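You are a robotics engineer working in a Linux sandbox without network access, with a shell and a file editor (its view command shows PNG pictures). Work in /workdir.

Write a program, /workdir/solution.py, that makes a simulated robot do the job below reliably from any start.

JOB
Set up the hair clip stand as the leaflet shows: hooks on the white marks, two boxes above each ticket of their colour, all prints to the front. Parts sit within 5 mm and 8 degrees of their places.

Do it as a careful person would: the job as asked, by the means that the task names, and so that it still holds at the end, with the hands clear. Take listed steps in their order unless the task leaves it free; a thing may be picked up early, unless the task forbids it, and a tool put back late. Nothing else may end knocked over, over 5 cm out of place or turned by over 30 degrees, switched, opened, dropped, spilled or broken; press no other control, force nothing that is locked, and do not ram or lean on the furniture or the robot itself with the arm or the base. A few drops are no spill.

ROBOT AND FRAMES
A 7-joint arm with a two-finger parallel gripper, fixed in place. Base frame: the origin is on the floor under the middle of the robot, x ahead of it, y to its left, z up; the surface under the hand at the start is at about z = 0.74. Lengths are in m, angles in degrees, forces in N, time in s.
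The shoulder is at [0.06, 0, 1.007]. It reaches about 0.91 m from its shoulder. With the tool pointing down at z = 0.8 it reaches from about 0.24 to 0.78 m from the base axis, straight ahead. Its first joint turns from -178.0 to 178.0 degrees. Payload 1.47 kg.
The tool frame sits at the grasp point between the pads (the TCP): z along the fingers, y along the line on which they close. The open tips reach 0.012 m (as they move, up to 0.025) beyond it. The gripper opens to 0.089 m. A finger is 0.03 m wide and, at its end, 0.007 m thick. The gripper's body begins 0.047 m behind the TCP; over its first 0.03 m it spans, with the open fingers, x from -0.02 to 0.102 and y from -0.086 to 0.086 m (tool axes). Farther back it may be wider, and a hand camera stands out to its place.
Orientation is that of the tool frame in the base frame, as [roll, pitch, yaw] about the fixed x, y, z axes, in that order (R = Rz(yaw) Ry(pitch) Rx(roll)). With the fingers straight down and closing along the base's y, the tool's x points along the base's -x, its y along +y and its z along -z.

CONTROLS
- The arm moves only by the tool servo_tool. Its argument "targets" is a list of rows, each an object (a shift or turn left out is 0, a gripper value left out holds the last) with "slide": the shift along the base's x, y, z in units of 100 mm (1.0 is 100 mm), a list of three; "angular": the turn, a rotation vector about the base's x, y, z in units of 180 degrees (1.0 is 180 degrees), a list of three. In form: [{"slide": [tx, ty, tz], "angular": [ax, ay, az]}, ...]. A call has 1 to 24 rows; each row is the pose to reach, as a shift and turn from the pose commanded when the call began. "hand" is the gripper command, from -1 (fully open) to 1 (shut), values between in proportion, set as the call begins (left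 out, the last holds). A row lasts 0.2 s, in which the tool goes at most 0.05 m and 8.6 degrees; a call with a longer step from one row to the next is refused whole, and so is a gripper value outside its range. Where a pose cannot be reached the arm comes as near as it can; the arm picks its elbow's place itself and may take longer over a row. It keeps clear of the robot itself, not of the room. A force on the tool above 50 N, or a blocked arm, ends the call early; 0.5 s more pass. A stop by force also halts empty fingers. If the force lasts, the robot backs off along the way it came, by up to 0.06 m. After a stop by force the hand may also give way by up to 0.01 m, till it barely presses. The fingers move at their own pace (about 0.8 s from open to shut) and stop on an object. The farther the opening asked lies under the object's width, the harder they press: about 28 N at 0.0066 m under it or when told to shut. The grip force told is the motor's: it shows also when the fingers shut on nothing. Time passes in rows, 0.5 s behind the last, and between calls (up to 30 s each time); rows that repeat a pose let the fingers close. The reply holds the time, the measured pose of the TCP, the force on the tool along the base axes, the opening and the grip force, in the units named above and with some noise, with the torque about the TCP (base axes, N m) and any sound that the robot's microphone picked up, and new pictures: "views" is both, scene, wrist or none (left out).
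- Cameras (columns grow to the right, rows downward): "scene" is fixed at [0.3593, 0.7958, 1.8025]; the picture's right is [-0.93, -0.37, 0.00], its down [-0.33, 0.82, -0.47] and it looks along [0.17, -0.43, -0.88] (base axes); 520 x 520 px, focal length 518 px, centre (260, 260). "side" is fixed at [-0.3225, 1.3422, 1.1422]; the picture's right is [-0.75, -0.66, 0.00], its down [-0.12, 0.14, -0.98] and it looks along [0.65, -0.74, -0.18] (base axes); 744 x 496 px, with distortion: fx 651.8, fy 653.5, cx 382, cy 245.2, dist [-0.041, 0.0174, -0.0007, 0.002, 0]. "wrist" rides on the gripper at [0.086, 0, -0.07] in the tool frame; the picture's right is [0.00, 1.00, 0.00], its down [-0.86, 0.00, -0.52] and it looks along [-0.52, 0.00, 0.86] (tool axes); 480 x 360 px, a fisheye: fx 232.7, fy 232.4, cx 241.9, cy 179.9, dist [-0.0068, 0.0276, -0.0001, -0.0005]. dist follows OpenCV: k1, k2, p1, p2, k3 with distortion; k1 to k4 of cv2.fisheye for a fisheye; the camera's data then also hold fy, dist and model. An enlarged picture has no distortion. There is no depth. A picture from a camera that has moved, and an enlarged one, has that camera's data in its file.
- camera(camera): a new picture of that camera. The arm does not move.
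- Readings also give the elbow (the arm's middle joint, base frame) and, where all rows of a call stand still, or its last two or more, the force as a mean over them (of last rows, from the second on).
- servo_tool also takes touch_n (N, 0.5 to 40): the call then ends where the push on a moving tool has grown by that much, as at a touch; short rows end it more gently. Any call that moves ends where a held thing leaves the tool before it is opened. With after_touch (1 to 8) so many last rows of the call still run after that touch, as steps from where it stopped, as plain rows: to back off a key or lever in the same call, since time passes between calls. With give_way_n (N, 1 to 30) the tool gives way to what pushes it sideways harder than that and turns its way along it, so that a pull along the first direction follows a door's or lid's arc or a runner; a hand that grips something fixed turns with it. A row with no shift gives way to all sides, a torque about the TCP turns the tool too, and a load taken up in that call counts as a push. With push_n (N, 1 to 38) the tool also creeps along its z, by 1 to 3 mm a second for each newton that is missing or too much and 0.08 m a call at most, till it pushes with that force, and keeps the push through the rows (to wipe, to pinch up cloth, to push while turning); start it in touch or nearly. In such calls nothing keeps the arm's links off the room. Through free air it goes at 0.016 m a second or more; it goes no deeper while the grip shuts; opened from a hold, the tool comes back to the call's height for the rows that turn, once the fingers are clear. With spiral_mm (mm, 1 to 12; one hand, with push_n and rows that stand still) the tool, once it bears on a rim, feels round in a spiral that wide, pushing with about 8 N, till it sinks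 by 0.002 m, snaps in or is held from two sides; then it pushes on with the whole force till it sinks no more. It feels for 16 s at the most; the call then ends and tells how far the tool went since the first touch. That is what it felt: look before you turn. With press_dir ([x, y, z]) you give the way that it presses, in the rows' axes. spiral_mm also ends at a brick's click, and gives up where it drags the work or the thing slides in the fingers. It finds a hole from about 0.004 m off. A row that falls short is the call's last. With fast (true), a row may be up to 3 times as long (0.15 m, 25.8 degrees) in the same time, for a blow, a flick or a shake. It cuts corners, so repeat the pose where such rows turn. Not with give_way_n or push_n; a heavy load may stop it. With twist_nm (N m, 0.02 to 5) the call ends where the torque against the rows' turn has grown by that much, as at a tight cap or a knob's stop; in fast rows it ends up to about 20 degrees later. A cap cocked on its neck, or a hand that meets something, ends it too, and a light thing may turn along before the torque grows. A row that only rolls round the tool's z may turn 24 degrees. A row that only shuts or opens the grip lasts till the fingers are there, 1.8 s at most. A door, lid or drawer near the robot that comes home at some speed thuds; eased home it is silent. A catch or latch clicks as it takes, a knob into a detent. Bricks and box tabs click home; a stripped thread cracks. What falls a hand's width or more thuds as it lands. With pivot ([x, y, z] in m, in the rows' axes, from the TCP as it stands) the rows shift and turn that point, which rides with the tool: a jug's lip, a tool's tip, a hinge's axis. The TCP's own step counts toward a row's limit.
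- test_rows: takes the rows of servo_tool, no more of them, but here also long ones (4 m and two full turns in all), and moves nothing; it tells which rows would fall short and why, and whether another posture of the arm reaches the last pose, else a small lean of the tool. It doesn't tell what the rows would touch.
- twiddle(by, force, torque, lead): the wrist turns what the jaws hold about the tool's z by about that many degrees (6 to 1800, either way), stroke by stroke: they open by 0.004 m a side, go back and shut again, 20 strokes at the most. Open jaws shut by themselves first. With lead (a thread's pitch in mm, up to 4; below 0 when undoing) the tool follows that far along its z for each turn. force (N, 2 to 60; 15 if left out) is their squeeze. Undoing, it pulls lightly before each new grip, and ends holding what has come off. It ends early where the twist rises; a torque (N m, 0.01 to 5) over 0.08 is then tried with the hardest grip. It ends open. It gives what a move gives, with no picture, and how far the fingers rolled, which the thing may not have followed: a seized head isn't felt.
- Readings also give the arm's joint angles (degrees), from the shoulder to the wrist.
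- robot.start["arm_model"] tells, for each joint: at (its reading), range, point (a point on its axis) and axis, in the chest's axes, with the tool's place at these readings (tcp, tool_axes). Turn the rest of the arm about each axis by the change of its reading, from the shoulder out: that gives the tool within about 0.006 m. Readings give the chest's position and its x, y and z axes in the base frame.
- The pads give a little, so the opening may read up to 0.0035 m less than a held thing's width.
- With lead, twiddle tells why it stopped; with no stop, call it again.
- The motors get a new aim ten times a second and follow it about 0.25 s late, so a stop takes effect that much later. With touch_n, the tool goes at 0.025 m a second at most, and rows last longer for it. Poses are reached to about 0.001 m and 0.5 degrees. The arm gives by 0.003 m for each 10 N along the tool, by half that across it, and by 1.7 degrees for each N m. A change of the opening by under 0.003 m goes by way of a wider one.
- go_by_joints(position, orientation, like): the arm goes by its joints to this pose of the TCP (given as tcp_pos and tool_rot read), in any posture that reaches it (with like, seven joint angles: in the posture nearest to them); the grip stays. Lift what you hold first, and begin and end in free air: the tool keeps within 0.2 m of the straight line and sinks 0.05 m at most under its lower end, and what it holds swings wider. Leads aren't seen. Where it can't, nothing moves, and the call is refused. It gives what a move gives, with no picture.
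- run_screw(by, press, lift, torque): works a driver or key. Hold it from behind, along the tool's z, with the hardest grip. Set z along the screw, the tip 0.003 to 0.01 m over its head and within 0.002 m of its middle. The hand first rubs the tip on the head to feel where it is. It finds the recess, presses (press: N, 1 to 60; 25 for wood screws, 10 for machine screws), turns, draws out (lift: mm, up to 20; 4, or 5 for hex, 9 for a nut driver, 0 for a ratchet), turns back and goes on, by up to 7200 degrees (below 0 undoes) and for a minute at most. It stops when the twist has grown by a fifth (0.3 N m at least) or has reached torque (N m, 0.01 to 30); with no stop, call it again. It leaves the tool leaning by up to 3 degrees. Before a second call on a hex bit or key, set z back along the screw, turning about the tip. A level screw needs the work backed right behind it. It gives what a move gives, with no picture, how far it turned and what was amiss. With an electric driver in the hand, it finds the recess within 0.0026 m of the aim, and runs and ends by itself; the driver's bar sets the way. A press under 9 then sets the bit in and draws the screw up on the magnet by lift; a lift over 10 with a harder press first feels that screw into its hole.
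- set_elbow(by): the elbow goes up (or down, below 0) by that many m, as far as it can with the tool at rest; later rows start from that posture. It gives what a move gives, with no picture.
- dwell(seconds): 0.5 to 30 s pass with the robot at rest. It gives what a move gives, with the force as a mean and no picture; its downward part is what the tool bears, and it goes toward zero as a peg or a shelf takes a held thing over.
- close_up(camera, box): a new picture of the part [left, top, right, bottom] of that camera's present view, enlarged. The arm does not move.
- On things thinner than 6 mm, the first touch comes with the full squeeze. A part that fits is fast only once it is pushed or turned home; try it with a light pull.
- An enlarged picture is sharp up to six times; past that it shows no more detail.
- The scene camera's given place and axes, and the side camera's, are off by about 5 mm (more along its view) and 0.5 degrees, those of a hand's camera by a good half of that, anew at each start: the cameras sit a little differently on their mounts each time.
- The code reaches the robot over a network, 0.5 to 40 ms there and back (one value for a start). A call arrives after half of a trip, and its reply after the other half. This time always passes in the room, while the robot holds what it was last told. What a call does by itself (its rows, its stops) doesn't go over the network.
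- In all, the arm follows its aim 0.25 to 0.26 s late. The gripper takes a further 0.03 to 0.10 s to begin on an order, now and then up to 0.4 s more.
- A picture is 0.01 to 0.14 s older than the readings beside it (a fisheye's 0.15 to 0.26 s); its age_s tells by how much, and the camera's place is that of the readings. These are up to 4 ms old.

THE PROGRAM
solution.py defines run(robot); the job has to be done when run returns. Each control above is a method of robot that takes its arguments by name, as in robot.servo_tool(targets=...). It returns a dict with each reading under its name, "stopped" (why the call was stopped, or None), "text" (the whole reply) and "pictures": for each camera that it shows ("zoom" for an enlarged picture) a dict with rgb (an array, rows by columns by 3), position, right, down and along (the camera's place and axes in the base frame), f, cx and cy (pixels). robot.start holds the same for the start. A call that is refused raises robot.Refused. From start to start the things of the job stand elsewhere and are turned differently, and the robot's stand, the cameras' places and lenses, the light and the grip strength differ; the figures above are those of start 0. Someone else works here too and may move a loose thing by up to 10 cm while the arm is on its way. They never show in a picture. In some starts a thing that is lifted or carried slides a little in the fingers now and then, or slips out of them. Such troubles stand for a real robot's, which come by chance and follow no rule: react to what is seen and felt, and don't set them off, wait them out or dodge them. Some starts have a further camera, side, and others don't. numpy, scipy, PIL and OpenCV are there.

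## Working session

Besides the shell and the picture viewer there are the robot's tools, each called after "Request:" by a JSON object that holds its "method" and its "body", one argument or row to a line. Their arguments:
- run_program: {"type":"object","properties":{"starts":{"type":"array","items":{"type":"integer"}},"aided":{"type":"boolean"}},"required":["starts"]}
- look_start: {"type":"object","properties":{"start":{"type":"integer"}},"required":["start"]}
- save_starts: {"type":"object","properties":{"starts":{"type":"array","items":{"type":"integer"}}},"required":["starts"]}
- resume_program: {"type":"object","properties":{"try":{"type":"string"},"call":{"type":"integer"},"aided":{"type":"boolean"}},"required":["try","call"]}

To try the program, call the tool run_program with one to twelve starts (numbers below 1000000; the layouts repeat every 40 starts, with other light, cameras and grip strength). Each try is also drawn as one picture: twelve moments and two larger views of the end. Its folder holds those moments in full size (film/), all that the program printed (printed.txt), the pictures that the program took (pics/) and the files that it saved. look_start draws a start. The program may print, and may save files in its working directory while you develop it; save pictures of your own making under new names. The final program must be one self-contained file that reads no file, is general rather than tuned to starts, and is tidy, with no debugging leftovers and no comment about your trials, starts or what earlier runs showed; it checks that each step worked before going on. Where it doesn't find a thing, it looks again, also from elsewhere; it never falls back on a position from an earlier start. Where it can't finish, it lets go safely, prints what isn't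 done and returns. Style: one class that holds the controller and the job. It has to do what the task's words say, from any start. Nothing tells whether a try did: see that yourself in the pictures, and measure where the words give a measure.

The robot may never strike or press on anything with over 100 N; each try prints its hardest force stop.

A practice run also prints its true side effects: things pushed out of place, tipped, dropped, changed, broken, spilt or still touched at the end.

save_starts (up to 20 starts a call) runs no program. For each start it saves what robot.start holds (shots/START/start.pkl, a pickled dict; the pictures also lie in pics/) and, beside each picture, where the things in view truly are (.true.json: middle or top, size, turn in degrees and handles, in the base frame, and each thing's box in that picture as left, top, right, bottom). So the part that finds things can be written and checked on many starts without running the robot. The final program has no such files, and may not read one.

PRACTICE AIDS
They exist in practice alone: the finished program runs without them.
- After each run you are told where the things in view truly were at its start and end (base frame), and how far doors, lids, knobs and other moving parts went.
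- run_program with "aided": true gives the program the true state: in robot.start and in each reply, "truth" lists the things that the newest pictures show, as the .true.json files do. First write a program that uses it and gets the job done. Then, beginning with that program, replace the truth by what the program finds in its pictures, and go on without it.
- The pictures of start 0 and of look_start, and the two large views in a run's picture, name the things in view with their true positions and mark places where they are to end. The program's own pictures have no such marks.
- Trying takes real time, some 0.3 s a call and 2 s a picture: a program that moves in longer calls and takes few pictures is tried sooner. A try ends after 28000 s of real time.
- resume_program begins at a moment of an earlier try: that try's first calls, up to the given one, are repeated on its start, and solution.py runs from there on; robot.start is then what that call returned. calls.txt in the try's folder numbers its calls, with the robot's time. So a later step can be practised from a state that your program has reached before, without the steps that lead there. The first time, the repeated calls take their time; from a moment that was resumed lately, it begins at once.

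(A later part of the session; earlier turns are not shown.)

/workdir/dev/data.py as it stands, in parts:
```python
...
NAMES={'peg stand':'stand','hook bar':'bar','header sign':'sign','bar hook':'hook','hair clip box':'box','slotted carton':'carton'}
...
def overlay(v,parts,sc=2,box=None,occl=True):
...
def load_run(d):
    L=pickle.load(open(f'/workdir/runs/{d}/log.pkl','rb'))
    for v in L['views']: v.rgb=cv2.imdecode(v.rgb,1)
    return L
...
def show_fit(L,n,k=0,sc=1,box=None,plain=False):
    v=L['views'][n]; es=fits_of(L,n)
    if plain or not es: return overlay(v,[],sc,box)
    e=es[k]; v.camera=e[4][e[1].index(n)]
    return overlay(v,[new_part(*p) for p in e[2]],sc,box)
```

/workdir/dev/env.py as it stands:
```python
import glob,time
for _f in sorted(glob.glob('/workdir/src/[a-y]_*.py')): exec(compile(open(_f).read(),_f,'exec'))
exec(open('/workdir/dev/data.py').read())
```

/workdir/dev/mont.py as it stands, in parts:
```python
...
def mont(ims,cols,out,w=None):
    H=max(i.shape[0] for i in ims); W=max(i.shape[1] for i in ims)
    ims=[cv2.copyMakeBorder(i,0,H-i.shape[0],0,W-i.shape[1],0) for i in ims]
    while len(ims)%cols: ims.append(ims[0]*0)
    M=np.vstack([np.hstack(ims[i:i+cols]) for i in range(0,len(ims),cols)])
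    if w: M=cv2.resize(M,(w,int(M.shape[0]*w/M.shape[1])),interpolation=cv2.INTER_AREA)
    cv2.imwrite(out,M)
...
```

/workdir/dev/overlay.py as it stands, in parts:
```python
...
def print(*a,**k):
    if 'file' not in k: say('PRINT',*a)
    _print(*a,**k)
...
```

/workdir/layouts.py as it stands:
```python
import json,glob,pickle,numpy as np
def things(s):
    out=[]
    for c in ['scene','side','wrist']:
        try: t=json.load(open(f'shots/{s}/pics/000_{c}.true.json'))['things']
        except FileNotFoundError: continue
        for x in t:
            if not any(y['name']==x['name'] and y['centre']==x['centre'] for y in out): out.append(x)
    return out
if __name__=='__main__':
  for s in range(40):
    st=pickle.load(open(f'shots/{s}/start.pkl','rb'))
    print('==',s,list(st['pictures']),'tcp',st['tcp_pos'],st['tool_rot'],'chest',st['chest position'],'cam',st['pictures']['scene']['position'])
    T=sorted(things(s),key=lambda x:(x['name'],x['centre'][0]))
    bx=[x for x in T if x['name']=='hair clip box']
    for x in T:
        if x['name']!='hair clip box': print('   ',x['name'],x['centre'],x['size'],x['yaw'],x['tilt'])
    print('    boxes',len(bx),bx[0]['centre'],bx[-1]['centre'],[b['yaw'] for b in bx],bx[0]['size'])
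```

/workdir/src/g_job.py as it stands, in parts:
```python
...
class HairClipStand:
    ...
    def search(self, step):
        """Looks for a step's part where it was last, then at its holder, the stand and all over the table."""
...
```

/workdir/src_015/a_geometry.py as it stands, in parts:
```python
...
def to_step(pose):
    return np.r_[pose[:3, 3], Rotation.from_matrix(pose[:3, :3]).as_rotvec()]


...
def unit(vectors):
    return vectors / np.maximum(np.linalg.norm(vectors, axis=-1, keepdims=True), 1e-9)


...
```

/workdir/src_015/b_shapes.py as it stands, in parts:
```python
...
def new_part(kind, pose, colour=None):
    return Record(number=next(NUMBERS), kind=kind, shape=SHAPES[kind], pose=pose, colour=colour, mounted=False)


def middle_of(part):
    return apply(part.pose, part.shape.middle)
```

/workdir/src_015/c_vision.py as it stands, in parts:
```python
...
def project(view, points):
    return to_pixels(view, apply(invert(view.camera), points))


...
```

Request:
{"method": "run_program", "body": {
  "starts": [12,24,4,2],
  "aided": true
}}

```text
start 12: the program ran to its end; ended at 468 s after 229 calls; force stops 0; side effects: none; picture: runs/017_start12/film.png
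truly, at the start (base frame, m): peg stand middle [0.525, 0.159, 0.85], turned -137.0 degrees; hook bar middle [0.419, 0.554, 0.755], turned 3.0 degrees; header sign middle [0.438, -0.305, 0.775], turned -155.0 degrees; bar hook middle [0.372, 0.419, 0.773], turned 7.0 degrees; hair clip box middle [0.364, -0.123, 0.794], turned -96.0 degrees; hair clip box middle [0.496, -0.137, 0.794], turned -96.0 degrees; bar hook middle [0.427, 0.425, 0.773], turned 7.0 degrees; hair clip box middle [0.321, -0.119, 0.794], turned -96.0 degrees; hair clip box middle [0.452, -0.132, 0.794], turned -96.0 degrees; bar hook middle [0.482, 0.431, 0.773], turned 7.0 degrees; hair clip box middle [0.408, -0.128, 0.794], turned -96.0 degrees; hair clip box middle [0.539, -0.141, 0.794], turned -96.0 degrees; slotted carton middle [0.43, -0.13, 0.756], turned -96.0 degrees; sign holder middle [0.438, -0.305, 0.75], turned 25.0 degrees
truly, at the end (base frame, m): peg stand middle [0.525, 0.159, 0.85], turned -137.0 degrees; hook bar middle [0.546, 0.137, 0.901], turned 43.0 degrees; header sign middle [0.438, -0.305, 0.775], turned -155.0 degrees; bar hook middle [0.381, 0.419, 0.767], turned 7.0 degrees; hair clip box middle [0.364, -0.123, 0.794], turned -96.0 degrees; hair clip box middle [0.496, -0.137, 0.794], turned -96.0 degrees; bar hook middle [0.58, 0.223, 0.901], turned -137.0 degrees; hair clip box middle [0.321, -0.119, 0.794], turned -96.0 degrees; hair clip box middle [0.452, -0.132, 0.794], turned -96.0 degrees; bar hook middle [0.517, 0.165, 0.9], turned -137.0 degrees; hair clip box middle [0.408, -0.128, 0.794], turned -96.0 degrees; hair clip box middle [0.539, -0.141, 0.794], turned -96.0 degrees; slotted carton middle [0.43, -0.13, 0.756], turned -96.0 degrees
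the hook slipped out of the fingers
there is no way to grip the hook
there is no way to grip the hook
there is no way to grip the hook
there is no way to grip the hook
there is no way to grip the hook
Not done: the hook over the orange ticket is not in its place.
Not done: the rear purple box is not in its place.
Not done: the rear pink box is not in its place.
Not done: the rear orange box is not in its place.
Not done: the front purple box is not in its place.
Not done: the front pink box is not in its place.
Not done: the front orange box is not in its place.
Not done: the sign is not in its place.
DONE 468s b1 h1 h1 h6 b0 b0 b0 b0 b0 b0 s0

start 24: the program ran to its end; ended at 936 s after 652 calls; force stops 0; side effects: none; picture: runs/017_start24/film.png
truly, at the start (base frame, m): peg stand middle [0.519, 0.114, 0.85], turned 170.0 degrees; hook bar middle [0.509, 0.58, 0.755], turned 2.0 degrees; header sign middle [0.593, -0.213, 0.775], turned 157.0 degrees; bar hook middle [0.402, 0.371, 0.773], turned -8.0 degrees; hair clip box middle [0.55, -0.08, 0.794], turned -85.0 degrees; hair clip box middle [0.681, -0.069, 0.794], turned -85.0 degrees; bar hook middle [0.457, 0.364, 0.773], turned -8.0 degrees; hair clip box middle [0.506, -0.083, 0.794], turned -85.0 degrees; hair clip box middle [0.637, -0.073, 0.794], turned -85.0 degrees; bar hook middle [0.511, 0.356, 0.773], turned -8.0 degrees; hair clip box middle [0.593, -0.076, 0.794], turned -85.0 degrees; hair clip box middle [0.725, -0.065, 0.794], turned -85.0 degrees; hook holder middle [0.461, 0.394, 0.762], turned -8.0 degrees
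truly, at the end (base frame, m): peg stand middle [0.519, 0.114, 0.85], turned 170.0 degrees; hook bar middle [0.515, 0.084, 0.901], turned -10.0 degrees; header sign middle [0.51, 0.06, 0.971], turned 171.0 degrees; bar hook middle [0.521, 0.124, 0.898], turned 170.0 degrees; hair clip box middle [0.603, 0.107, 0.853], turned 170.0 degrees; hair clip box middle [0.606, 0.129, 0.854], turned 171.0 degrees; bar hook middle [0.603, 0.11, 0.898], turned 170.0 degrees; hair clip box middle [0.524, 0.144, 0.854], turned 170.0 degrees; hair clip box middle [0.52, 0.121, 0.853], turned 170.0 degrees; bar hook middle [0.436, 0.139, 0.898], turned 170.0 degrees; hair clip box middle [0.435, 0.135, 0.853], turned 170.0 degrees; hair clip box middle [0.439, 0.156, 0.854], turned 168.0 degrees; slotted carton middle [0.615, -0.075, 0.756], turned -85.0 degrees; sign holder middle [0.593, -0.213, 0.75], turned -23.0 degrees; hook holder middle [0.461, 0.393, 0.762], turned -8.0 degrees
there is no way to grip the hook
there is no way to grip the hook
there is no way to grip the hook
there is no way to grip the hook
Not done: the bar is not in its place.
DONE 936s b4 h3 h4 h4 b3 b2 b2 b3 b1 b1 s1

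start 4: the program ran to its end; ended at 546 s after 340 calls; force stops 0; side effects: none; picture: runs/017_start4/film.png
truly, at the start (base frame, m): peg stand middle [0.504, 0.246, 0.85], turned -100.0 degrees; hook bar middle [0.432, 0.725, 0.751], turned 160.0 degrees; header sign middle [0.444, -0.174, 0.775], turned 160.0 degrees; bar hook middle [0.238, 0.483, 0.754], turned -122.0 degrees; hair clip box middle [0.408, -0.032, 0.794], turned -79.0 degrees; hair clip box middle [0.537, -0.006, 0.794], turned -79.0 degrees; bar hook middle [0.329, 0.476, 0.773], turned 18.0 degrees; hair clip box middle [0.365, -0.04, 0.794], turned -79.0 degrees; hair clip box middle [0.494, -0.015, 0.794], turned -79.0 degrees; bar hook middle [0.382, 0.494, 0.773], turned 18.0 degrees; hair clip box middle [0.451, -0.023, 0.794], turned -79.0 degrees; hair clip box middle [0.58, 0.002, 0.794], turned -79.0 degrees; hook holder middle [0.32, 0.505, 0.762], turned 18.0 degrees
truly, at the end (base frame, m): peg stand middle [0.504, 0.246, 0.85], turned -100.0 degrees; hook bar middle [0.534, 0.241, 0.901], turned 80.0 degrees; header sign middle [0.444, -0.174, 0.775], turned 160.0 degrees; bar hook middle [0.494, 0.248, 0.9], turned -100.0 degrees; hair clip box middle [0.408, -0.032, 0.794], turned -79.0 degrees; hair clip box middle [0.537, -0.006, 0.794], turned -79.0 degrees; bar hook middle [0.479, 0.164, 0.9], turned -100.0 degrees; hair clip box middle [0.365, -0.04, 0.794], turned -79.0 degrees; hair clip box middle [0.352, 0.25, 0.79], turned 0.0 degrees; bar hook middle [0.509, 0.331, 0.9], turned -100.0 degrees; hair clip box middle [0.451, -0.023, 0.794], turned -79.0 degrees; hair clip box middle [0.58, 0.002, 0.794], turned -79.0 degrees;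 leaflet middle [0.728, 0.549, 0.873], turned -89.0 degrees; hook holder middle [0.319, 0.507, 0.762], turned 19.0 degrees
there is no clear way
there is no clear way
there is no clear way
there is no clear way
there is no clear way
there is no clear way
Not done: the rear purple box is not in its place.
Not done: the rear pink box is not in its place.
Not done: the rear orange box is not in its place.
Not done: the front purple box is not in its place.
Not done: the front pink box is not in its place.
Not done: the front orange box is not in its place.
Not done: the sign is not in its place.
DONE 546s b1 h1 h1 h1 b6 b0 b0 b0 b0 b0 s0

start 2: the program ran to its end; ended at 1754 s after 928 calls; force stops 0; side effects: none; picture: runs/017_start2/film.png
truly, at the start (base frame, m): peg stand middle [0.517, -0.317, 0.85], turned 55.0 degrees; hook bar middle [0.512, -0.042, 0.751], turned 53.0 degrees; header sign middle [0.132, -0.568, 0.775], turned 119.0 degrees; bar hook middle [0.623, -0.087, 0.773], turned -36.0 degrees; hair clip box middle [0.195, -0.432, 0.794], turned -140.0 degrees; hair clip box middle [0.28, -0.533, 0.794], turned -140.0 degrees; bar hook middle [0.667, -0.119, 0.773], turned -36.0 degrees; hair clip box middle [0.167, -0.399, 0.794], turned -140.0 degrees; hair clip box middle [0.252, -0.5, 0.794], turned -140.0 degrees; bar hook middle [0.712, -0.151, 0.773], turned -36.0 degrees; hair clip box middle [0.223, -0.466, 0.794], turned -140.0 degrees; hair clip box middle [0.309, -0.567, 0.794], turned -140.0 degrees; hook holder middle [0.685, -0.095, 0.762], turned -36.0 degrees
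truly, at the end (base frame, m): peg stand middle [0.517, -0.316, 0.85], turned 55.0 degrees; hook bar middle [0.491, -0.3, 0.901], turned -125.0 degrees; header sign middle [0.132, -0.568, 0.775], turned 119.0 degrees; bar hook middle [0.573, -0.253, 0.898], turned 55.0 degrees; hair clip box middle [0.452, -0.375, 0.851], turned 56.0 degrees; hair clip box middle [0.473, -0.39, 0.853], turned 55.0 degrees; bar hook middle [0.477, -0.393, 0.898], turned 55.0 degrees; hair clip box middle [0.503, -0.308, 0.851], turned 66.0 degrees; hair clip box middle [0.521, -0.321, 0.853], turned 55.0 degrees; bar hook middle [0.524, -0.324, 0.898], turned 55.0 degrees; hair clip box middle [0.571, -0.251, 0.853], turned 56.0 degrees; hair clip box middle [0.308, -0.567, 0.794], turned -140.0 degrees; hook holder middle [0.685, -0.094, 0.762], turned -35.0 degrees
there is no clear way
the rear purple box is not on the stand
there is no clear way
the rear pink box is not on the stand
the box is not where it was
there is no clear way
there is no clear way
there is no way to grip the box
there is no way to grip the box
there is no way to grip the box
there is no way to grip the box
there is no way to grip the box
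there is no way to grip the box
Not done: the front purple box is not in its place.
Not done: the front pink box is not in its place.
Not done: the front orange box is not in its place.
Not done: the sign is not in its place.
DONE 1754s b2 h2 h1 h1 b3 b5 b2 b6 b0 b0 s0
```

```bash
cd /workdir; echo 24; grep -E "inspect|ADJUST|REGRIP|PRINT|way margin" runs/017_start24/trace.txt | cut -c1-250 | sed 's/ s0\.[0-9]*//g' | head -50
```

```text
24
[114]   inspect v 22 stand 0.78 ba 0.2 0.3 0.8 a0.2
[149]   inspect v 32 stand 0.80 ba 0.7 -0.0 0.4 a0.8 | ho 1.2 -0.6 0.7 a2.2
[183]   inspect v 42 stand 0.78 ba 0.8 0.1 1.7 a0.4 | ho 1.0 -0.4 0.5 a2.3 | ho 0.2 0.2 -0.3 a2.3
[219]   inspect v 52 stand 0.82 ba 0.8 -0.1 1.3 a0.5 | ho 0.9 -0.8 0.5 a3.5 | ho -0.4 -0.5 -0.1 a3.8 | ho 0.8 -0.9 0.2 a3.2
[240]   way margin 0.89 gap 40.0 -> 11.7
[261]   inspect v 62 stand 0.80 ba 0.2 0.7 -0.1 a6.0 | ho 1.4 -1.9 0.7 a4.3 | ho 0.2 -1.7 -0.1 a4.4 | ho 1.1 -1.8 0.5 a4.0 | bo -0.3 2.4 0.3 a1.4
[286]   way margin 0.66 gap 40.0 -> 12.0
[308]   inspect v 72 stand 0.77 ba 1.1 0.7 1.4 a6.8 | ho 0.8 -1.9 0.6 a4.3 | ho -0.3 -1.7 0.1 a4.3 | ho 0.6 -1.9 0.4 a3.9 | bo -0.2 2.5 -0.3 a1.1 | bo -0.2 2.7 0.8 a1.0
[308] == ADJUST bar
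[336]   inspect v 78 stand 0.82 ba -2.5 0.2 -1.8 a0.5 | ho 1.6 -1.4 0.8 a4.2 | ho 1.1 -1.1 -0.0 a4.3 | ho 1.4 -1.5 0.6 a4.2 | bo -0.4 2.3 -0.2 a1.1 | bo -0.2 2.2 1.1 a1.1
[357]   way margin 0.94 gap 40.0 -> 11.9
[382]   inspect v 88 stand 0.81 ba -1.3 0.4 -0.2 a4.8 | ho 1.0 -1.5 0.5 a4.1 | ho 0.3 -1.5 0.1 a4.6 | ho 0.9 -1.5 0.5 a4.3 | bo 0.1 2.4 0.0 a1.8 | bo -0.0 2.5 0.9 a1.3 | bo 0.2 3.1 -0.1 a0.9
[382] == ADJUST box
[412]   inspect v 94 stand 0.78 ba -0.8 0.1 -0.0 a3.4 | ho 0.9 -1.1 0.6 a4.2 | ho 0.3 -1.1 0.4 a4.7 | ho 0.6 -1.3 0.6 a4.2 | bo 0.4 2.5 0.2 a2.3 | bo -0.1 2.6 1.0 a1.3 | bo -0.1 1.0 0.5 a1.4
[412] == ADJUST box
[442]   inspect v 100 stand 0.79 ba -1.2 0.1 -0.4 a2.4 | ho 1.0 -1.3 0.4 a4.3 | ho 0.3 -1.1 0.2 a4.7 | ho 0.7 -1.2 0.3 a4.2 | bo 0.7 1.8 -0.0 a1.0 | bo -0.1 2.5 1.0 a1.5 | bo 0.1 1.0 0.4 a1.4
[481]   inspect v 110 stand 0.81 ba -1.2 -0.0 -0.6 a1.8 | ho 1.1 -1.1 0.2 a4.5 | ho 0.2 -1.2 -0.2 a4.6 | ho 0.8 -1.1 0.0 a4.0 | bo 0.6 1.6 0.1 a1.2 | bo -0.0 2.3 0.8 a1.2 | bo -0.3 0.8 0.4 a1.2 | bo -0.3 4.0 
[481] == ADJUST box
[509]   inspect v 116 stand 0.79 ba 0.5 2.7 -17.0 a5.9 | ho 0.2 -3.8 0.6 a4.4 | ho -0.4 -3.6 0.4 a4.7 | ho -0.1 -3.9 0.5 a4.0 | bo 0.7 1.7 0.2 a1.2 | bo -0.1 2.5 0.7 a1.4 | bo 0.2 0.9 0.0 a1.6 | bo 0.2 1.8 1.
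[509] == ADJUST bar
[540]   inspect v 122 stand 0.83 ba 2.4 1.0 -8.3 a1.5 | ho -0.3 -2.4 0.5 a4.5 | ho -0.8 -2.0 -0.4 a4.3 | ho -0.6 -2.2 0.3 a4.1 | bo 0.8 1.5 0.0 a1.0 | bo -0.0 2.3 0.7 a1.3 | bo 0.2 0.8 0.0 a1.3 | bo 0.5 1.7 0
[540] == ADJUST bar
[568]   inspect v 128 stand 0.83 ba 1.5 0.3 -3.9 a0.9 | ho -0.1 -1.7 0.7 a4.5 | ho -0.3 -1.2 -0.4 a4.3 | ho -0.6 -1.6 0.5 a4.3 | bo 0.8 1.4 -0.0 a1.0 | bo -0.1 2.1 0.9 a1.5 | bo 0.3 0.7 0.2 a1.5 | bo 0.7 1.5 
[570]   way margin 0.98 gap 40.0 -> 20.1
[588]   way margin 0.90 gap 40.0 -> 11.9
[607]   inspect v 138 stand 0.81 ba 0.0 -0.5 -0.2 a0.3 | ho 0.5 -0.8 0.7 a4.3 | ho -0.1 -0.8 0.3 a4.6 | ho 0.1 -0.7 0.6 a4.2 | bo 0.7 1.5 0.1 a1.0 | bo -0.0 2.5 1.0 a1.3 | bo 0.1 0.6 0.0 a1.5 | bo 0.3 1.3 0.4
[611]   way margin 0.77 gap 40.0 -> 23.1
[654]   inspect v 148 stand 0.78 ba 0.9 2.5 -18.2 a5.4 | ho 0.1 -4.0 0.6 a4.2 | ho -0.5 -3.5 0.4 a5.0 | ho -0.3 -3.9 0.7 a4.3 | bo 0.9 1.6 0.1 a1.0 | bo -0.0 2.7 1.1 a1.6 | bo -0.4 0.5 -1.3 a1.6 | bo 0.3 1.2 
[654] == ADJUST hook
[680]   inspect v 154 stand 0.77 ba -0.3 2.0 -10.2 a4.3 | ho -0.9 -2.9 0.6 a4.3 | ho 0.3 -2.6 0.2 a5.2 | ho 0.5 -3.3 0.5 a4.2 | bo 0.4 2.6 -0.1 a1.3 | bo -0.2 2.7 1.4 a1.7 | bo 0.2 1.2 0.2 a1.3 | bo -0.2 10.0
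[680] == ADJUST hook
[710]   inspect v 160 stand 0.81 ba 2.2 1.1 -6.2 a3.1 | ho -0.1 -2.1 0.6 a4.2 | ho -0.6 -1.6 -0.7 a4.4 | ho -0.8 -2.4 0.6 a4.4 | bo 0.7 2.8 -0.3 a0.9 | bo -0.2 2.8 1.2 a1.2 | bo 0.1 0.9 0.4 a1.4 | bo 0.1 3.2 
[710] == ADJUST hook
[740]   inspect v 166 stand 0.83 ba 2.4 0.7 -4.3 a3.0 | ho -0.5 -1.7 0.8 a4.1 | ho -0.4 -1.2 -1.5 a4.5 | ho 0.0 -1.9 0.7 a4.3 | bo 0.7 2.9 -0.3 a0.9 | bo -0.4 2.9 2.0 a1.0 | bo -0.2 0.9 0.1 a1.3 | bo -0.1 3.3
[740] == ADJUST box
[766]   inspect v 172 stand 0.79 ba 2.1 1.2 -6.4 a6.5 | ho -0.3 -2.3 0.5 a4.2 | ho -1.1 -2.3 0.4 a6.1 | ho 0.1 -2.4 0.4 a4.2 | bo 0.7 0.7 -0.1 a0.9 | bo -0.3 2.6 1.7 a1.4 | bo -0.0 0.8 0.4 a1.3 | bo -0.7 3.2 
[766] == ADJUST hook
[789]   inspect v 178 stand 0.83 ba 0.4 1.0 -4.1 a5.2 | ho 0.5 -2.1 0.4 a4.1 | ho 1.6 -1.9 -0.2 a5.0 | ho 1.0 -2.2 0.4 a5.0 | bo 0.6 0.5 -0.2 a1.1 | bo 0.0 2.6 0.9 a1.6 | bo -0.3 0.8 0.6 a1.2 | bo -0.2 3.0 0.
[789] == ADJUST box
[817]   inspect v 184 stand 0.79 ba -1.1 0.2 -0.8 a3.6 | ho 1.4 -1.4 0.5 a4.2 | ho 2.0 -1.4 0.2 a4.8 | ho 1.7 -1.6 0.3 a4.1 | bo 0.5 0.5 0.0 a1.1 | bo 0.4 1.1 1.0 a1.5 | bo -0.6 0.8 -1.0 a1.2 | bo -0.3 3.1 0.
[817] == ADJUST box
[850]   inspect v 190 stand 0.79 ba 0.0 -0.2 1.4 a2.2 | ho 0.6 -0.9 0.5 a4.1 | ho 1.5 -1.0 0.5 a5.0 | ho 1.2 -1.0 0.4 a4.1 | bo 0.6 0.6 -0.0 a1.1 | bo 0.4 1.0 1.1 a1.6 | bo -0.6 0.7 -1.1 a1.1 | bo 1.0 0.5 -0.
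[902]   inspect v 203 stand 0.81 ba -1.7 0.1 -1.8 a1.7 | ho 1.5 -1.4 1.0 a4.2 | ho 2.4 -1.1 0.2 a4.4 | ho 2.0 -1.5 0.9 a4.6 | bo 0.5 0.4 -0.1 a1.0 | bo 0.3 0.7 1.0 a1.5 | bo -0.0 0.7 0.3 a1.3 | bo 0.5 6.5 0.0
[902] == ADJUST hook
[902] PRINT there is no way to grip the hook
[910]   inspect v 207 stand 0.79 ba -1.7 0.5 -3.9 a1.4 | ho 1.7 -1.7 0.8 a4.2 | ho 2.6 -1.3 -0.0 a4.4 | ho 2.0 -1.9 0.6 a4.1 | bo 0.5 0.4 -0.1 a1.2 | bo 0.3 0.8 1.2 a1.6 | bo -0.3 0.7 0.7 a1.2 | bo 0.0 7.1 0.
[910] == ADJUST hook
[910] PRINT there is no way to grip the hook
[919]   inspect v 211 stand 0.81 ba -1.4 0.6 -4.8 a1.3 | ho 1.6 -1.8 0.8 a4.3 | ho 2.6 -1.4 -0.1 a4.9 | ho 1.9 -1.9 0.4 a3.8 | bo 0.5 0.3 -0.1 a1.1 | bo 0.2 0.7 1.3 a1.6 | bo -0.6 0.6 -0.9 a1.2 | bo -0.1 7.1 
[919] == ADJUST hook
```

```bash
cd /workdir; grep -E "fit (box|stand)|slide|plan|errs|hover" runs/017_start24/trace.txt | awk '/\[2[2-9][0-9]\]|\[3[4-8][0-9]\]|\[4[4-8][0-9]\]/' | sed -E 's/ +/ /g; s/fit (box\/[a-z]*|stand) \[[^]]*\]/\1/; s/ v \[[^]]*\]//' | cut -c1-175 | head -64
```

```text
[225] box/purple [ -0.7 0.9 -86. ] s=0.85/272 d [ 0.3 -0.6 -0. ] [ 0. 0. -0.6] ERR [ 0. -1.2 1.1] y-85 t0
[225] plan cost 1.6 [-0. 3. 75.] [ 0. 0. -1.] [ -7. 27. 0. 95. 1. 59. -13.]
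[229] slide free end-goal [ 0.6 -0.1 -1. ] F [-0.3 0.6 -0.1] T [-0.02 0.01 0.01]
[240] box/purple [ 0.3 -0.1 170.4] s=0.63/230 d [ 0.2 0.9 -1.2] [ 0.3 0.1 -0. ] ERR [ 0.2 -1. -1. ] y171 t1
[240] stand [ 0.1 -0.1 170.4] s=0.79/427 d [ 0.2 0.5 -0. ] [-0. 0. 0.] ERR [ 1.1 0.5 -0.6] y170 t0
[244] box/purple [ 0.5 -0. 170.4] s=0.66/238 d [0.2 1. 0.4] [ 0.4 0.1 -0. ] ERR [ 0.3 -0.5 -0.4] y171 t1
[244] stand [ 0.1 -0.1 170.5] s=0.86/187 d [-0.2 -0.2 -0. ] [0. 0. 0.] ERR [ 0.8 0.3 -0.6] y170 t0
[249] slide free end-goal [-0.3 0.6 0.7] F [ 0.7 -0.2 1.1] T [-0.01 -0.01 -0.03]
[261] errs [ 0.7 1.6 -0.6] y-10 t2 [0.9 1.5 1.2] y170 t4 [0.8 0.7 0.2] y170 t4 [0.8 1.3 1.4] y170 t4 [ 0.6 1.1 -0.2] y171 t1
[261] == hover box/pink [548.4 -80.7 795. ] [ -0. -0.8 -85.1] s=0.83/490 call 171
[270] box/pink [ -0. -0.8 -85.1] s=0.90/272 d [ 0.3 0.5 -0. ] [0. 0. 0.1] ERR [ 0.9 -1.1 1. ] y-85 t0
[270] plan cost 3.1 [-0. 0. 74.] [ 0. 0.17 -0.98] [-10. 4. 0. 131. 3. 35. -17.]
[275] slide free end-goal [ 1.4 -0.6 0.8] F [-0.9 0.7 0.5] T [-0. 0.02 0.02]
[286] box/pink [ 0. -0.1 170.3] s=0.62/228 d [ 0.1 0.1 -1.2] [0.1 0.1 0. ] ERR [ 0.8 -0.5 -0.7] y170 t1
[286] stand [ 0.1 -0.1 170.4] s=0.78/447 d [ 0.6 -0.2 -0. ] [0. 0. 0.] ERR [ 1.4 0.1 -0.6] y170 t0
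[291] box/pink [ 0.5 0.2 170.6] s=0.57/230 d [ 0.1 0.5 -0.4] [0.3 0.1 0. ] ERR [ 0.1 -0.3 -1.1] y171 t1
[291] stand [ 0.1 -0.1 170.3] s=0.81/308 d [-0.3 0.1 0. ] [-0. 0. -0.1] ERR [ 1.1 0.2 -0.6] y170 t0
[297] slide free end-goal [-1.1 -0.1 1.2] F [0.1 1.3 1.7] T [-0.01 -0. 0.02]
[342] box/orange [ -0.1 -0.5 -85. ] s=0.94/272 d [ 0.1 -0.3 0. ] [ 0. -0. 0.1] ERR [ 1.4 -1.9 -0.4] y-85 t0
[342] plan cost 2.4 [-0. 0. 74.] [ 0. 0.17 -0.98] [ -9. 11. 0. 122. 3. 37. -16.]
[345] slide free end-goal [ 0.6 -0.4 -0.3] F [ 1. -0.3 -0.4] T [ 0.02 -0.02 0.02]
[357] box/orange [ 0.5 -0. 170.2] s=0.68/228 d [ 0.2 1.1 -0.2] [ 0.4 0.1 -0. ] ERR [-0. -0.7 -1.2] y170 t0
[357] stand [ 0.1 -0.1 170.4] s=0.80/444 d [ 0. 0.4 -0. ] [0. 0. 0.1] ERR [ 0.9 0.4 -0.6] y170 t0
[361] box/orange [ 0.4 -0.1 170.4] s=0.81/228 d [0.1 0.2 0.2] [ 0.1 0.1 -0. ] ERR [ 0.4 -0.8 -0.7] y170 t0
[361] stand [ 0.1 -0.1 170.5] s=0.87/302 d [-0.3 -0.2 0. ] [-0. -0. 0.] ERR [ 0.6 0.2 -0.6] y170 t0
[366] slide free end-goal [-0.1 0.3 0.3] F [0.3 0.4 0.3] T [0.02 0.04 0.02]
[382] errs [ 0.4 0.5 -0.5] y-10 t2 [1. 0.5 1.3] y170 t4 [0.6 0.8 0.3] y170 t4 [0.8 1.5 1.2] y170 t4 [ 0.9 1.1 -0.5] y171 t1 [ 0.5 0.4 -0.5] y170 t1 [ 1.2 0.6 -0.5] y170 t1
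[382] == hover box/orange [434.8 132.6 852.5] [ -0.3 0.7 170.4] s=0.88/659 call 254
[388] box/orange [ -0.3 0.7 170.3] s=0.92/212 d [-0.1 -0. -0. ] [ 0. 0. -0.1] ERR [ 1.1 0.6 -0.5] y170 t1
[388] plan cost 3.6 [ -0. -14. 78.] [ 0. 0.5 -0.87] [ 36. 8. 0. 113. -21. 81. 143.]
[442] errs [ 0.6 -0. -0.7] y-10 t2 [1.2 0.3 1. ] y170 t4 [0.7 0.7 0.2] y170 t4 [1. 1.2 1. ] y170 t4 [ 1.7 0.4 -0.7] y170 t2 [ 0.5 0.2 -0.4] y170 t1 [ 0.8 0.4 -0.2] y170 t1
[442] == hover box/purple [504.2 -84.2 793.9] [ -0. -0.3 -85.3] s=0.86/453 call 297
[448] box/purple [ -0. -0.3 -84.7] s=0.85/272 d [ 0.4 -0.6 -0. ] [0. 0. 0.6] ERR [ 0.6 -1.4 -0.1] y-85 t0
[448] plan cost 2.1 [-0. -6. 75.] [ 0. 0. -1.] [-11. 2. 0. 130. -0. 48. -15.]
[452] slide free end-goal [0. 0.1 0.2] F [-0.4 0.3 0.4] T [0.01 0. 0.01]
[462] box/purple [ 0.2 -0.2 170.5] s=0.72/236 d [ 0.2 1. -0.7] [0.4 0.1 0. ] ERR [ 0.3 -1. -0.8] y170 t0
[462] stand [ 0.1 -0.1 170.5] s=0.79/382 d [ 0.2 0.6 -0. ] [0. 0. 0.] ERR [ 1.1 0.5 -0.6] y170 t0
[466] box/purple [ 0.4 -0.1 170.5] s=0.71/236 d [0.1 0.4 0.1] [ 0.2 0.1 -0. ] ERR [ 0.6 -1.3 -0.8] y170 t0
[466] stand [ 0.1 -0.1 170.4] s=0.87/189 d [-0.6 -0.3 0. ] [-0. -0. -0.] ERR [ 0.5 0.2 -0.6] y170 t0
[470] slide free end-goal [-0.5 1. -0.3] F [-0.4 -0.4 2.2] T [ 0.01 -0.01 0.04]
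[481] errs [ 0.6 -0. -0.8] y-10 t2 [1.2 0.5 0.7] y170 t4 [ 0.7 0.7 -0. ] y170 t4 [1. 1.2 0.9] y170 t4 [ 1.6 0.3 -0.9] y170 t2 [ 0.6 0.3 -0.9] y170 t1 [ 0.5 0.2 -0.3] y170 t1 [
[481] == hover box/purple [522.8 140.2 854.3] [ -0.3 -0.5 170. ] s=0.66/764 call 325
```

```bash
cd /workdir; cat > dev/x_bias.py <<'E'
exec(open('/workdir/dev/env.py').read())
import sys
for run in sys.argv[1:]:
    L=load_run(run); R={}
    T=L['truth']
    for e in L['log']:
        if e[0]=='fit' and len(e[1])==2 and len(e[2])==1:
            p=new_part(*e[2][0]); v=L['views'][e[1][0]]
            c=[x for x in T if NAMES.get(x['name'])==p.kind]
            if not c: continue
            m=middle_of(p); x=min(c,key=lambda x:np.linalg.norm(np.multiply(x['centre'],1000)-m)); d=m-np.multiply(x['centre'],1000)
            if np.linalg.norm(d)>5: continue
            ax=unit(v.tool[:3,0]*[1,1,0]); A=np.array([ax,np.cross(ax,[0,0,1]),[0,0,1]])
            held=np.linalg.norm(v.tool[:3,3]-m)<60 and p.kind!='stand'
            if m[2]<830 or p.kind=='stand': R.setdefault(p.kind,[]).append(A@d)
    print(run,'mount',np.round(to_step(L['mount'])*[1,1,1,1e3,1e3,1e3],1))
    for k,v in R.items(): print('   ',k,len(v),np.mean(v,0),np.std(v,0))
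E
python3 dev/x_bias.py 015_start10 015_start24 017_start24 017_start2 017_start4 017_start12; python3 -c "
from layouts import things
print([x['size'] for x in things(10) if 'box' in x['name']][:1],[x['size'] for x in things(10) if 'bar hook' in x['name']][:1])"
```

```text
015_start10 mount [ 0.6 -2.8 -4.1 -2.  -0.4  1.7]
    bar 1 [ 0.17 -1.06  0.27] [0. 0. 0.]
    stand 13 [ 0.2  -0.17  0.06] [0.85 0.95 0.15]
    hook 3 [ 0.56 -0.34  1.3 ] [0.2  0.34 0.12]
    box 8 [-0.49  0.18  0.48] [0.55 0.82 0.6 ]
    sign 2 [ 0.2  -0.71 -0.61] [1.62 0.41 2.38]
015_start24 mount [-2.  -0.3 -1.8  3.2 -0.3  3.5]
    bar 1 [-1.02  0.41  0.37] [0. 0. 0.]
    stand 7 [-0.31  0.33 -0.23] [0.63 0.38 0.15]
    hook 3 [1.04 0.05 1.69] [0.2  0.37 0.19]
    box 5 [-0.05  0.62  0.65] [0.73 0.42 0.51]
017_start24 mount [-1.7 -0.2 -1.8  3.3 -0.6  3.5]
    bar 1 [-1.34  0.74  0.09] [0. 0. 0.]
    stand 11 [-0.37  0.51 -0.59] [0.59 0.36 0.02]
    hook 3 [0.61 0.02 1.52] [0.24 0.57 0.3 ]
    box 6 [-1.42  0.83  0.3 ] [0.55 0.54 0.61]
    sign 1 [-0.68  0.9  -0.29] [0. 0. 0.]
017_start2 mount [ 0.5  0.2 10.   1.8  4.   0.5]
    bar 1 [ 0.46 -0.84  1.71] [0. 0. 0.]
    stand 9 [-1.03 -0.47 -0.39] [1.29 0.99 0.01]
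    hook 3 [-0.56 -0.31  1.27] [0.15 0.22 0.14]
    box 9 [ 0.35 -0.65  0.21] [0.79 0.44 0.45]
017_start4 mount [ 2.9  2.5 -0.  -2.3  0.   2.6]
    bar 1 [-0.11 -0.8  -1.12] [0. 0. 0.]
    stand 4 [ 0.36  0.02 -0.51] [0.28 0.25 0.  ]
    hook 3 [-0.24 -0.72  1.16] [0.28 0.91 0.47]
    box 6 [ 0.57 -0.45  0.16] [0.75 0.41 0.42]
017_start12 mount [ 0.5 -0.8 -0.3  1.9  7.7 -0.1]
    bar 1 [-0.7   0.21  0.35] [0. 0. 0.]
    stand 3 [-0.97  0.5  -0.85] [0.18 0.18 0.  ]
    hook 3 [0.56 0.56 1.4 ] [0.26 0.32 0.1 ]
[[0.056, 0.016, 0.101]] [[0.026, 0.097, 0.03]]
```

```bash
cd /workdir; for s in 4 2; do echo == $s; grep -E "ADJUST|REGRIP|PRINT|way margin|plan|stopped|heard" runs/017_start$s/trace.txt | sed -E 's/ +/ /g' | cut -c1-150 | awk -v s=$s '(s==4 && NR>4 && NR<24) || (s==2 && NR>6 && NR<50)'; done
```

```text
== 4
[218] plan cost 1.3 [-0. 3. 75.] [ 0. 0. -1.] [ -2. 1. 0. 131. -0. 48. -13.]
[231] way margin 0.44 gap 40.0 -> 11.4
[231] PRINT there is no clear way
[238] stopped: stopped in row 7: the force on the tool changed by [-0.5, 0.0, 1.5] at [0.3493, 0.2531, 0.8154] call 167
[272] plan cost 1.6 [-0. 3. 75.] [ 0. 0. -1.] [ 41. -9. 0. 143. 0. 46. 131.]
[287] way margin 0.46 gap 40.0 -> 11.4
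[287] PRINT there is no clear way
[300] stopped: stopped in row 7: the force on the tool changed by [0.0, 0.3, -0.5] at [0.3494, 0.2532, 0.8151] call 201
[332] plan cost 1.3 [-0. 3. 75.] [ 0. 0. -1.] [ 41. -9. 0. 143. 0. 46. 131.]
[347] way margin 0.45 gap 40.0 -> 11.4
[347] PRINT there is no clear way
[358] stopped: stopped in row 7: the force on the tool changed by [-0.6, 0.5, 0.9] at [0.35, 0.2533, 0.8154] call 233
[390] plan cost 1.6 [-0. 3. 75.] [ 0. 0. -1.] [ 41. -8. 0. 143. 0. 46. 131.]
[406] way margin 0.45 gap 40.0 -> 11.3
[406] PRINT there is no clear way
[417] stopped: stopped in row 7: the force on the tool changed by [-0.3, 0.2, -0.1] at [0.3502, 0.2531, 0.8158] call 266
[449] plan cost 1.6 [-0. 3. 75.] [ 0. 0. -1.] [ 41. -9. 0. 143. 0. 46. 130.]
[464] way margin 0.44 gap 40.0 -> 11.4
[464] PRINT there is no clear way
== 2
[214] plan cost 3.4 [40. 0. 17.] [ 0. 0. -1.] [-30. 18. 0. 91. -1. 78. 95.]
[243] plan cost 2.0 [-0. 3. 74.] [ 0. 0.17 -0.98] [-77. -10. 0. 147. 9. 34. 145.]
[260] way margin 0.19 gap 40.0 -> 11.7
[260] PRINT there is no clear way
[260] way margin 0.82 gap 40.0 -> 11.7
[267] stopped: stopped in row 7: the force on the tool changed by [0.1, 0.3, 0.9] at [0.3474, -0.2997, 0.8139] call 192
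[270] way margin 0.81 gap 4.0 -> 40.0
[302] plan cost 1.6 [-0. 3. 75.] [ 0. 0. -1.] [-46. -3. 0. 136. -0. 47. -46.]
[332] PRINT the rear purple box is not on the stand
[446] plan cost 2.4 [-0. 3. 75.] [ 0. 0. -1.] [-33. 23. -40. 108. 18. 56. 148.]
[486] plan cost 2.4 [-0. -9. 74.] [ 0. 0.17 -0.98] [-75. -3. 0. 138. 7. 38. 148.]
[503] way margin -0.17 gap 39.8 -> 11.8
[503] PRINT there is no clear way
[503] way margin 0.70 gap 39.8 -> 29.2
[510] stopped: stopped in row 7: the force on the tool changed by [0.0, 0.1, 1.3] at [0.3553, -0.2938, 0.8149] call 335
[544] plan cost 2.4 [-0. -3. 81.] [ 0. 0. -1.] [-46. -4. 0. 136. -0. 47. -91.]
[557] way margin 0.63 gap 40.0 -> 11.8
[565] stopped: stopped in row 16: the force on the tool changed b [1.1, -0.2, -0.3] at [0.4751, -0.3914, 0.8854] call 372
[576] PRINT the rear pink box is not on the stand
[602] PRINT the box is not where it was
[640] plan cost 3.1 [-0. 3. 80.] [ 0. 0.17 -0.98] [-32. 23. -40. 110. 25. 45. 144.]
[656] way margin 0.19 gap 40.0 -> 11.8
[656] PRINT there is no clear way
[656] way margin 0.86 gap 40.0 -> 12.4
[663] stopped: stopped in row 7: the force on the tool changed by [0.2, 1.0, 1.8] at [0.3479, -0.2998, 0.8208] call 430
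[666] way margin 0.85 gap 4.7 -> 40.0
[699] plan cost 2.6 [-0. 3. 81.] [ 0. 0. -1.] [-46. -3. 0. 136. -0. 48. -47.]
[747] plan cost 4.8 [-0. 0. 85.] [ 0. 0.17 -0.98] [-73. 3. 0. 131. 7. 37. 152.]
[763] way margin 0.24 gap 40.0 -> 11.9
[763] PRINT there is no clear way
[771] stopped: stopped in row 7: the force on the tool changed by [0.3, 0.0, 0.9] at [0.3511, -0.2993, 0.8245] call 501
[774] way margin 0.81 gap 3.4 -> 40.0
[810] plan cost 3.9 [-0. 3. 86.] [ 0. 0. -1.] [-46. -4. 0. 136. -0. 48. -46.]
[966] == REGRIP box/purple [ 456.6 -264.3 796. ] [ -1.1 -0.9 -37.4] s=0.62/100
[966] PRINT there is no way to grip the box
[1110] == REGRIP box/purple [ 452.8 -262.1 799.3] [ -0.9 -6.2 -37.5] s=0.58/96
[1110] PRINT there is no way to grip the box
[1253] == REGRIP box/purple [ 450.5 -259.2 796.4] [ -0.1 -9.6 -35.1] s=0.58/102
[1253] PRINT there is no way to grip the box
[1397] == REGRIP box/purple [ 453.4 -261.4 797.3] [ -0.3 -3.7 -36. ] s=0.57/98
[1397] PRINT there is no way to grip the box
[1540] == REGRIP box/purple [ 452.2 -260.5 796.5] [ 0. -7.4 -34.6] s=0.56/99
[1540] PRINT there is no way to grip the box
```

```bash
cd /workdir; grep -v TRUTH runs/017_start2/trace.txt | awk '/^\[(30[0-9]|31[0-9]|32[0-9]|33[0-9])\]/' | sed -E 's/ +/ /g' | cut -c1-200; grep TRUTH runs/017_start2/trace.txt | awk '/^\[(31[0-9]|32[0-9]|33[0-9])\]/'; python3 - <<'E'
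exec(open('/workdir/dev/env.py').read())
L=load_run('017_start2')
import re
n=[int(re.search(r'inspect v (\d+)',l).group(1)) for l in open('runs/017_start2/trace.txt') if 'inspect v' in l and l.startswith('[332]')][0]
mont([show_fit(L,n+k,0,1) for k in (0,2,1,3)],2,'v/a.png')
E
```

```text
[302] fit box/purple [ 351.5 -299.2 790.9] [ 0.3 0.1 90.1] s=0.90/316 d [-0.1 -0.4 -0. ] [-0. 0. 0.1] v [75, 76] ERR [0.8 0.5 0.9] y90 t0
[302] plan cost 1.6 [-0. 3. 75.] [ 0. 0. -1.] [-46. -3. 0. 136. -0. 47. -46.]
[305] slide free end-goal [0.8 0.2 0.7] F [-0.8 -1.2 0. ] T [ 0.02 0.02 -0. ]
[306] trim [0.3 0.8 0.7] [ 0.1 -0.5 -0.3]
[308] grip 54.8 F [-0.5, 0.6, 0.5]
[314] fit box/purple [ 581. -358.9 994.4] [ 0.1 0.1 55.5] s=0.72/228 d [-0. 0.5 0.3] [ 0.1 -0. 0. ] v [77, 78] ERR [-0.5 0.8 0.4] y56 t0
[314] print box 0.17
[314] fit stand [ 515.7 -315.6 849.6] [ 0.1 -0. 55.5] s=0.84/359 d [0.1 0.3 0. ] [0. 0. 0.1] v [77] ERR [-0.4 1.3 -0.4] y55 t0
[317] fit box/purple [ 581.2 -358.9 863.7] [-0. 0.1 55.5] s=0.76/228 d [-0. 0.3 -0.2] [-0.1 -0. 0. ] v [79, 80] ERR [-0.4 0.8 0.7] y56 t0
[317] print box 0.18
[317] fit stand [ 515.2 -315.5 849.6] [ 0.1 -0. 55.5] s=0.90/182 d [-0.2 0.5 -0. ] [0. 0. 0.1] v [79, 80] ERR [-0.6 1.7 -0.4] y55 t0
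[322] slide free end-goal [ 0.2 -0.1 1.4] F [ 0. -1.1 2.1] T [-0.01 0.01 -0. ]
[332] PRINT the rear purple box is not on the stand
[332] inspect v 81 stand 0.76 ba -1.6 -0.3 -0.4 a1.8 s0.75 | ho 2.2 -0.9 0.2 a3.7 s0.76 | ho 0.8 -0.8 0.1 a3.7 s0.84 | ho 1.3 -1.2 1.2 a4.1 s0.82
[332] errs [-0.6 0.4 -0.5] y-125 t2 [0.6 1.8 1.3] y55 t4 [-0.5 1.2 1.1] y55 t4 [1. 1.2 2.1] y55 t4
```

View /workdir/v/a.png

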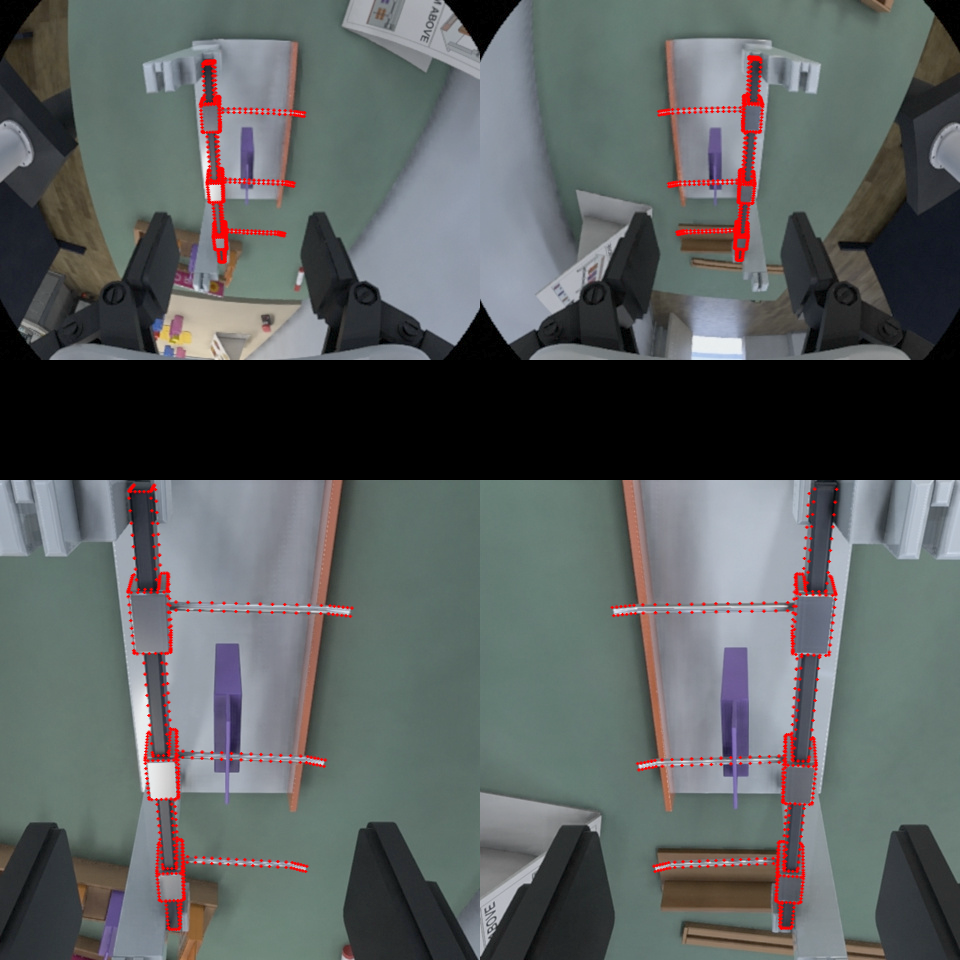

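```bash
cd /workdir; awk '/hover hook/{n++} n>=3' runs/017_start12/trace.txt | sed -E 's/ +/ /g' | cut -c1-190 | head -24; python3 - <<'E'
exec(open('/workdir/dev/env.py').read())
L=load_run('017_start12')
e=[e for e in L['log'] if e[0]=='find' and e[2] and e[2][0][0]=='hook'][1]
ims=[]
for i,c in zip(e[1],e[4]):
    v=L['views'][i]; v.camera=c; p=new_part(*e[2][0]); u=project(v,middle_of(p)).astype(int)
    b=(max(0,u[0]-70),max(0,u[1]-60),max(0,u[0]-70)+140,max(0,u[1]-60)+120)
    ims+=[overlay(v,[],3,b),overlay(v,[p],3,b)]
mont(ims[::2]+ims[1::2],3,'v/a.png')
E
```

```text
[186] == hover hook [371.4 418.5 774.3] [0.2 0.6 6.5] s=0.79/315 call 119
[192] fit hook [372.3 418.9 774.3] [0.2 0.6 7.1] s=0.75/238 d [0.4 0.3 0. ] [-0. 0. 0.7] v [46, 47] ERR [ 0.2 -0.1 1.3] y7 t1
[192] plan cost 3.3 [-0. 0. 14.] [ 0. 0. -1.] [ 56. 22. 0. 106. 1. 52. 49.]
[195] slide free end-goal [-0.6 0.3 1. ] F [-0.8 -0.5 -0. ] T [-0.01 -0.04 0.02]
[197] trim [0.7 0.2 1. ] [ 0. -0.8 -0.1]
[198] grip 15.7 F [0.1, 0.2, 0.4]
[198] TRUTH new bar hook [0.381, 0.419, 0.767] 7.0 38
[200] PRINT the hook slipped out of the fingers
[203] slide free end-goal [-0.1 -0. -0.6] F [-0.2 0.7 -0.5] T [0.03 0.02 0.01]
[211] inspect v 48 stand 0.74 ba -0.1 0.2 -0.2 a0.3 s0.71 | ho 1.4 -0.1 0.5 a1.2 s0.73 | ho 0.8 0.1 0.0 a1.1 s0.79
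[211] errs [ 1.1 0.4 -0.9] y43 t0 [0.2 0.8 1. ] y-137 t1 [ 0.3 1. -0.3] y-137 t0
[223] found hook holder [422.7 455.6 761.9] [-0.1 -0. 7.1] s=0.76/449 c=1.37 v 52 ERR [-0.3 -0.3 -0.1] y7 t0
[223] found hook [380.1 416.2 770.1] [ 3.1 -3.7 11.4] s=0.55/267 c=0.75 v 52 ERR [-1.2 -2.4 3.3] y7 t38
[223] == REGRIP hook [380.1 416.2 770.1] [ 3.1 -3.7 11.4] s=0.55/267
[223] PRINT there is no way to grip the hook
[256] slide free end-goal [ 1. -0.4 1.5] F [0.3 0.2 0.7] T [ 0.02 0.01 -0.02]
[264] inspect v 55 stand 0.75 ba -0.1 0.2 -0.1 a0.3 s0.72 | ho 1.6 -0.1 0.8 a1.3 s0.72 | ho 0.6 0.2 0.1 a1.2 s0.81
[264] errs [ 1. 0.3 -0.8] y43 t0 [0.1 0.8 1.2] y-137 t1 [ 0.3 0.9 -0.3] y-137 t0
[275] found hook holder [422.7 455.6 761.4] [-0. 0. 7.1] s=0.74/436 c=1.34 v 59 ERR [-0.4 -0.4 -0.6] y7 t0
[275] found hook [382.9 417. 750.3] [110.3 80.3 113.2] s=0.59/238 c=0.60 v 59 ERR [16. -4.7 2.8] y7 t38
[275] == REGRIP hook [382.9 417. 750.3] [110.3 80.3 113.2] s=0.59/238
[275] PRINT there is no way to grip the hook
[294] slide free end-goal [-0.3 0. -1.4] F [ 0.3 -0.1 -0.2] T [-0.05 -0.04 -0.02]
[302] inspect v 62 stand 0.74 ba -0.2 0.2 -0.2 a0.3 s0.74 | ho 1.6 0.0 0.7 a1.2 s0.72 | ho 0.5 0.2 -0.0 a1.2 s0.80
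```

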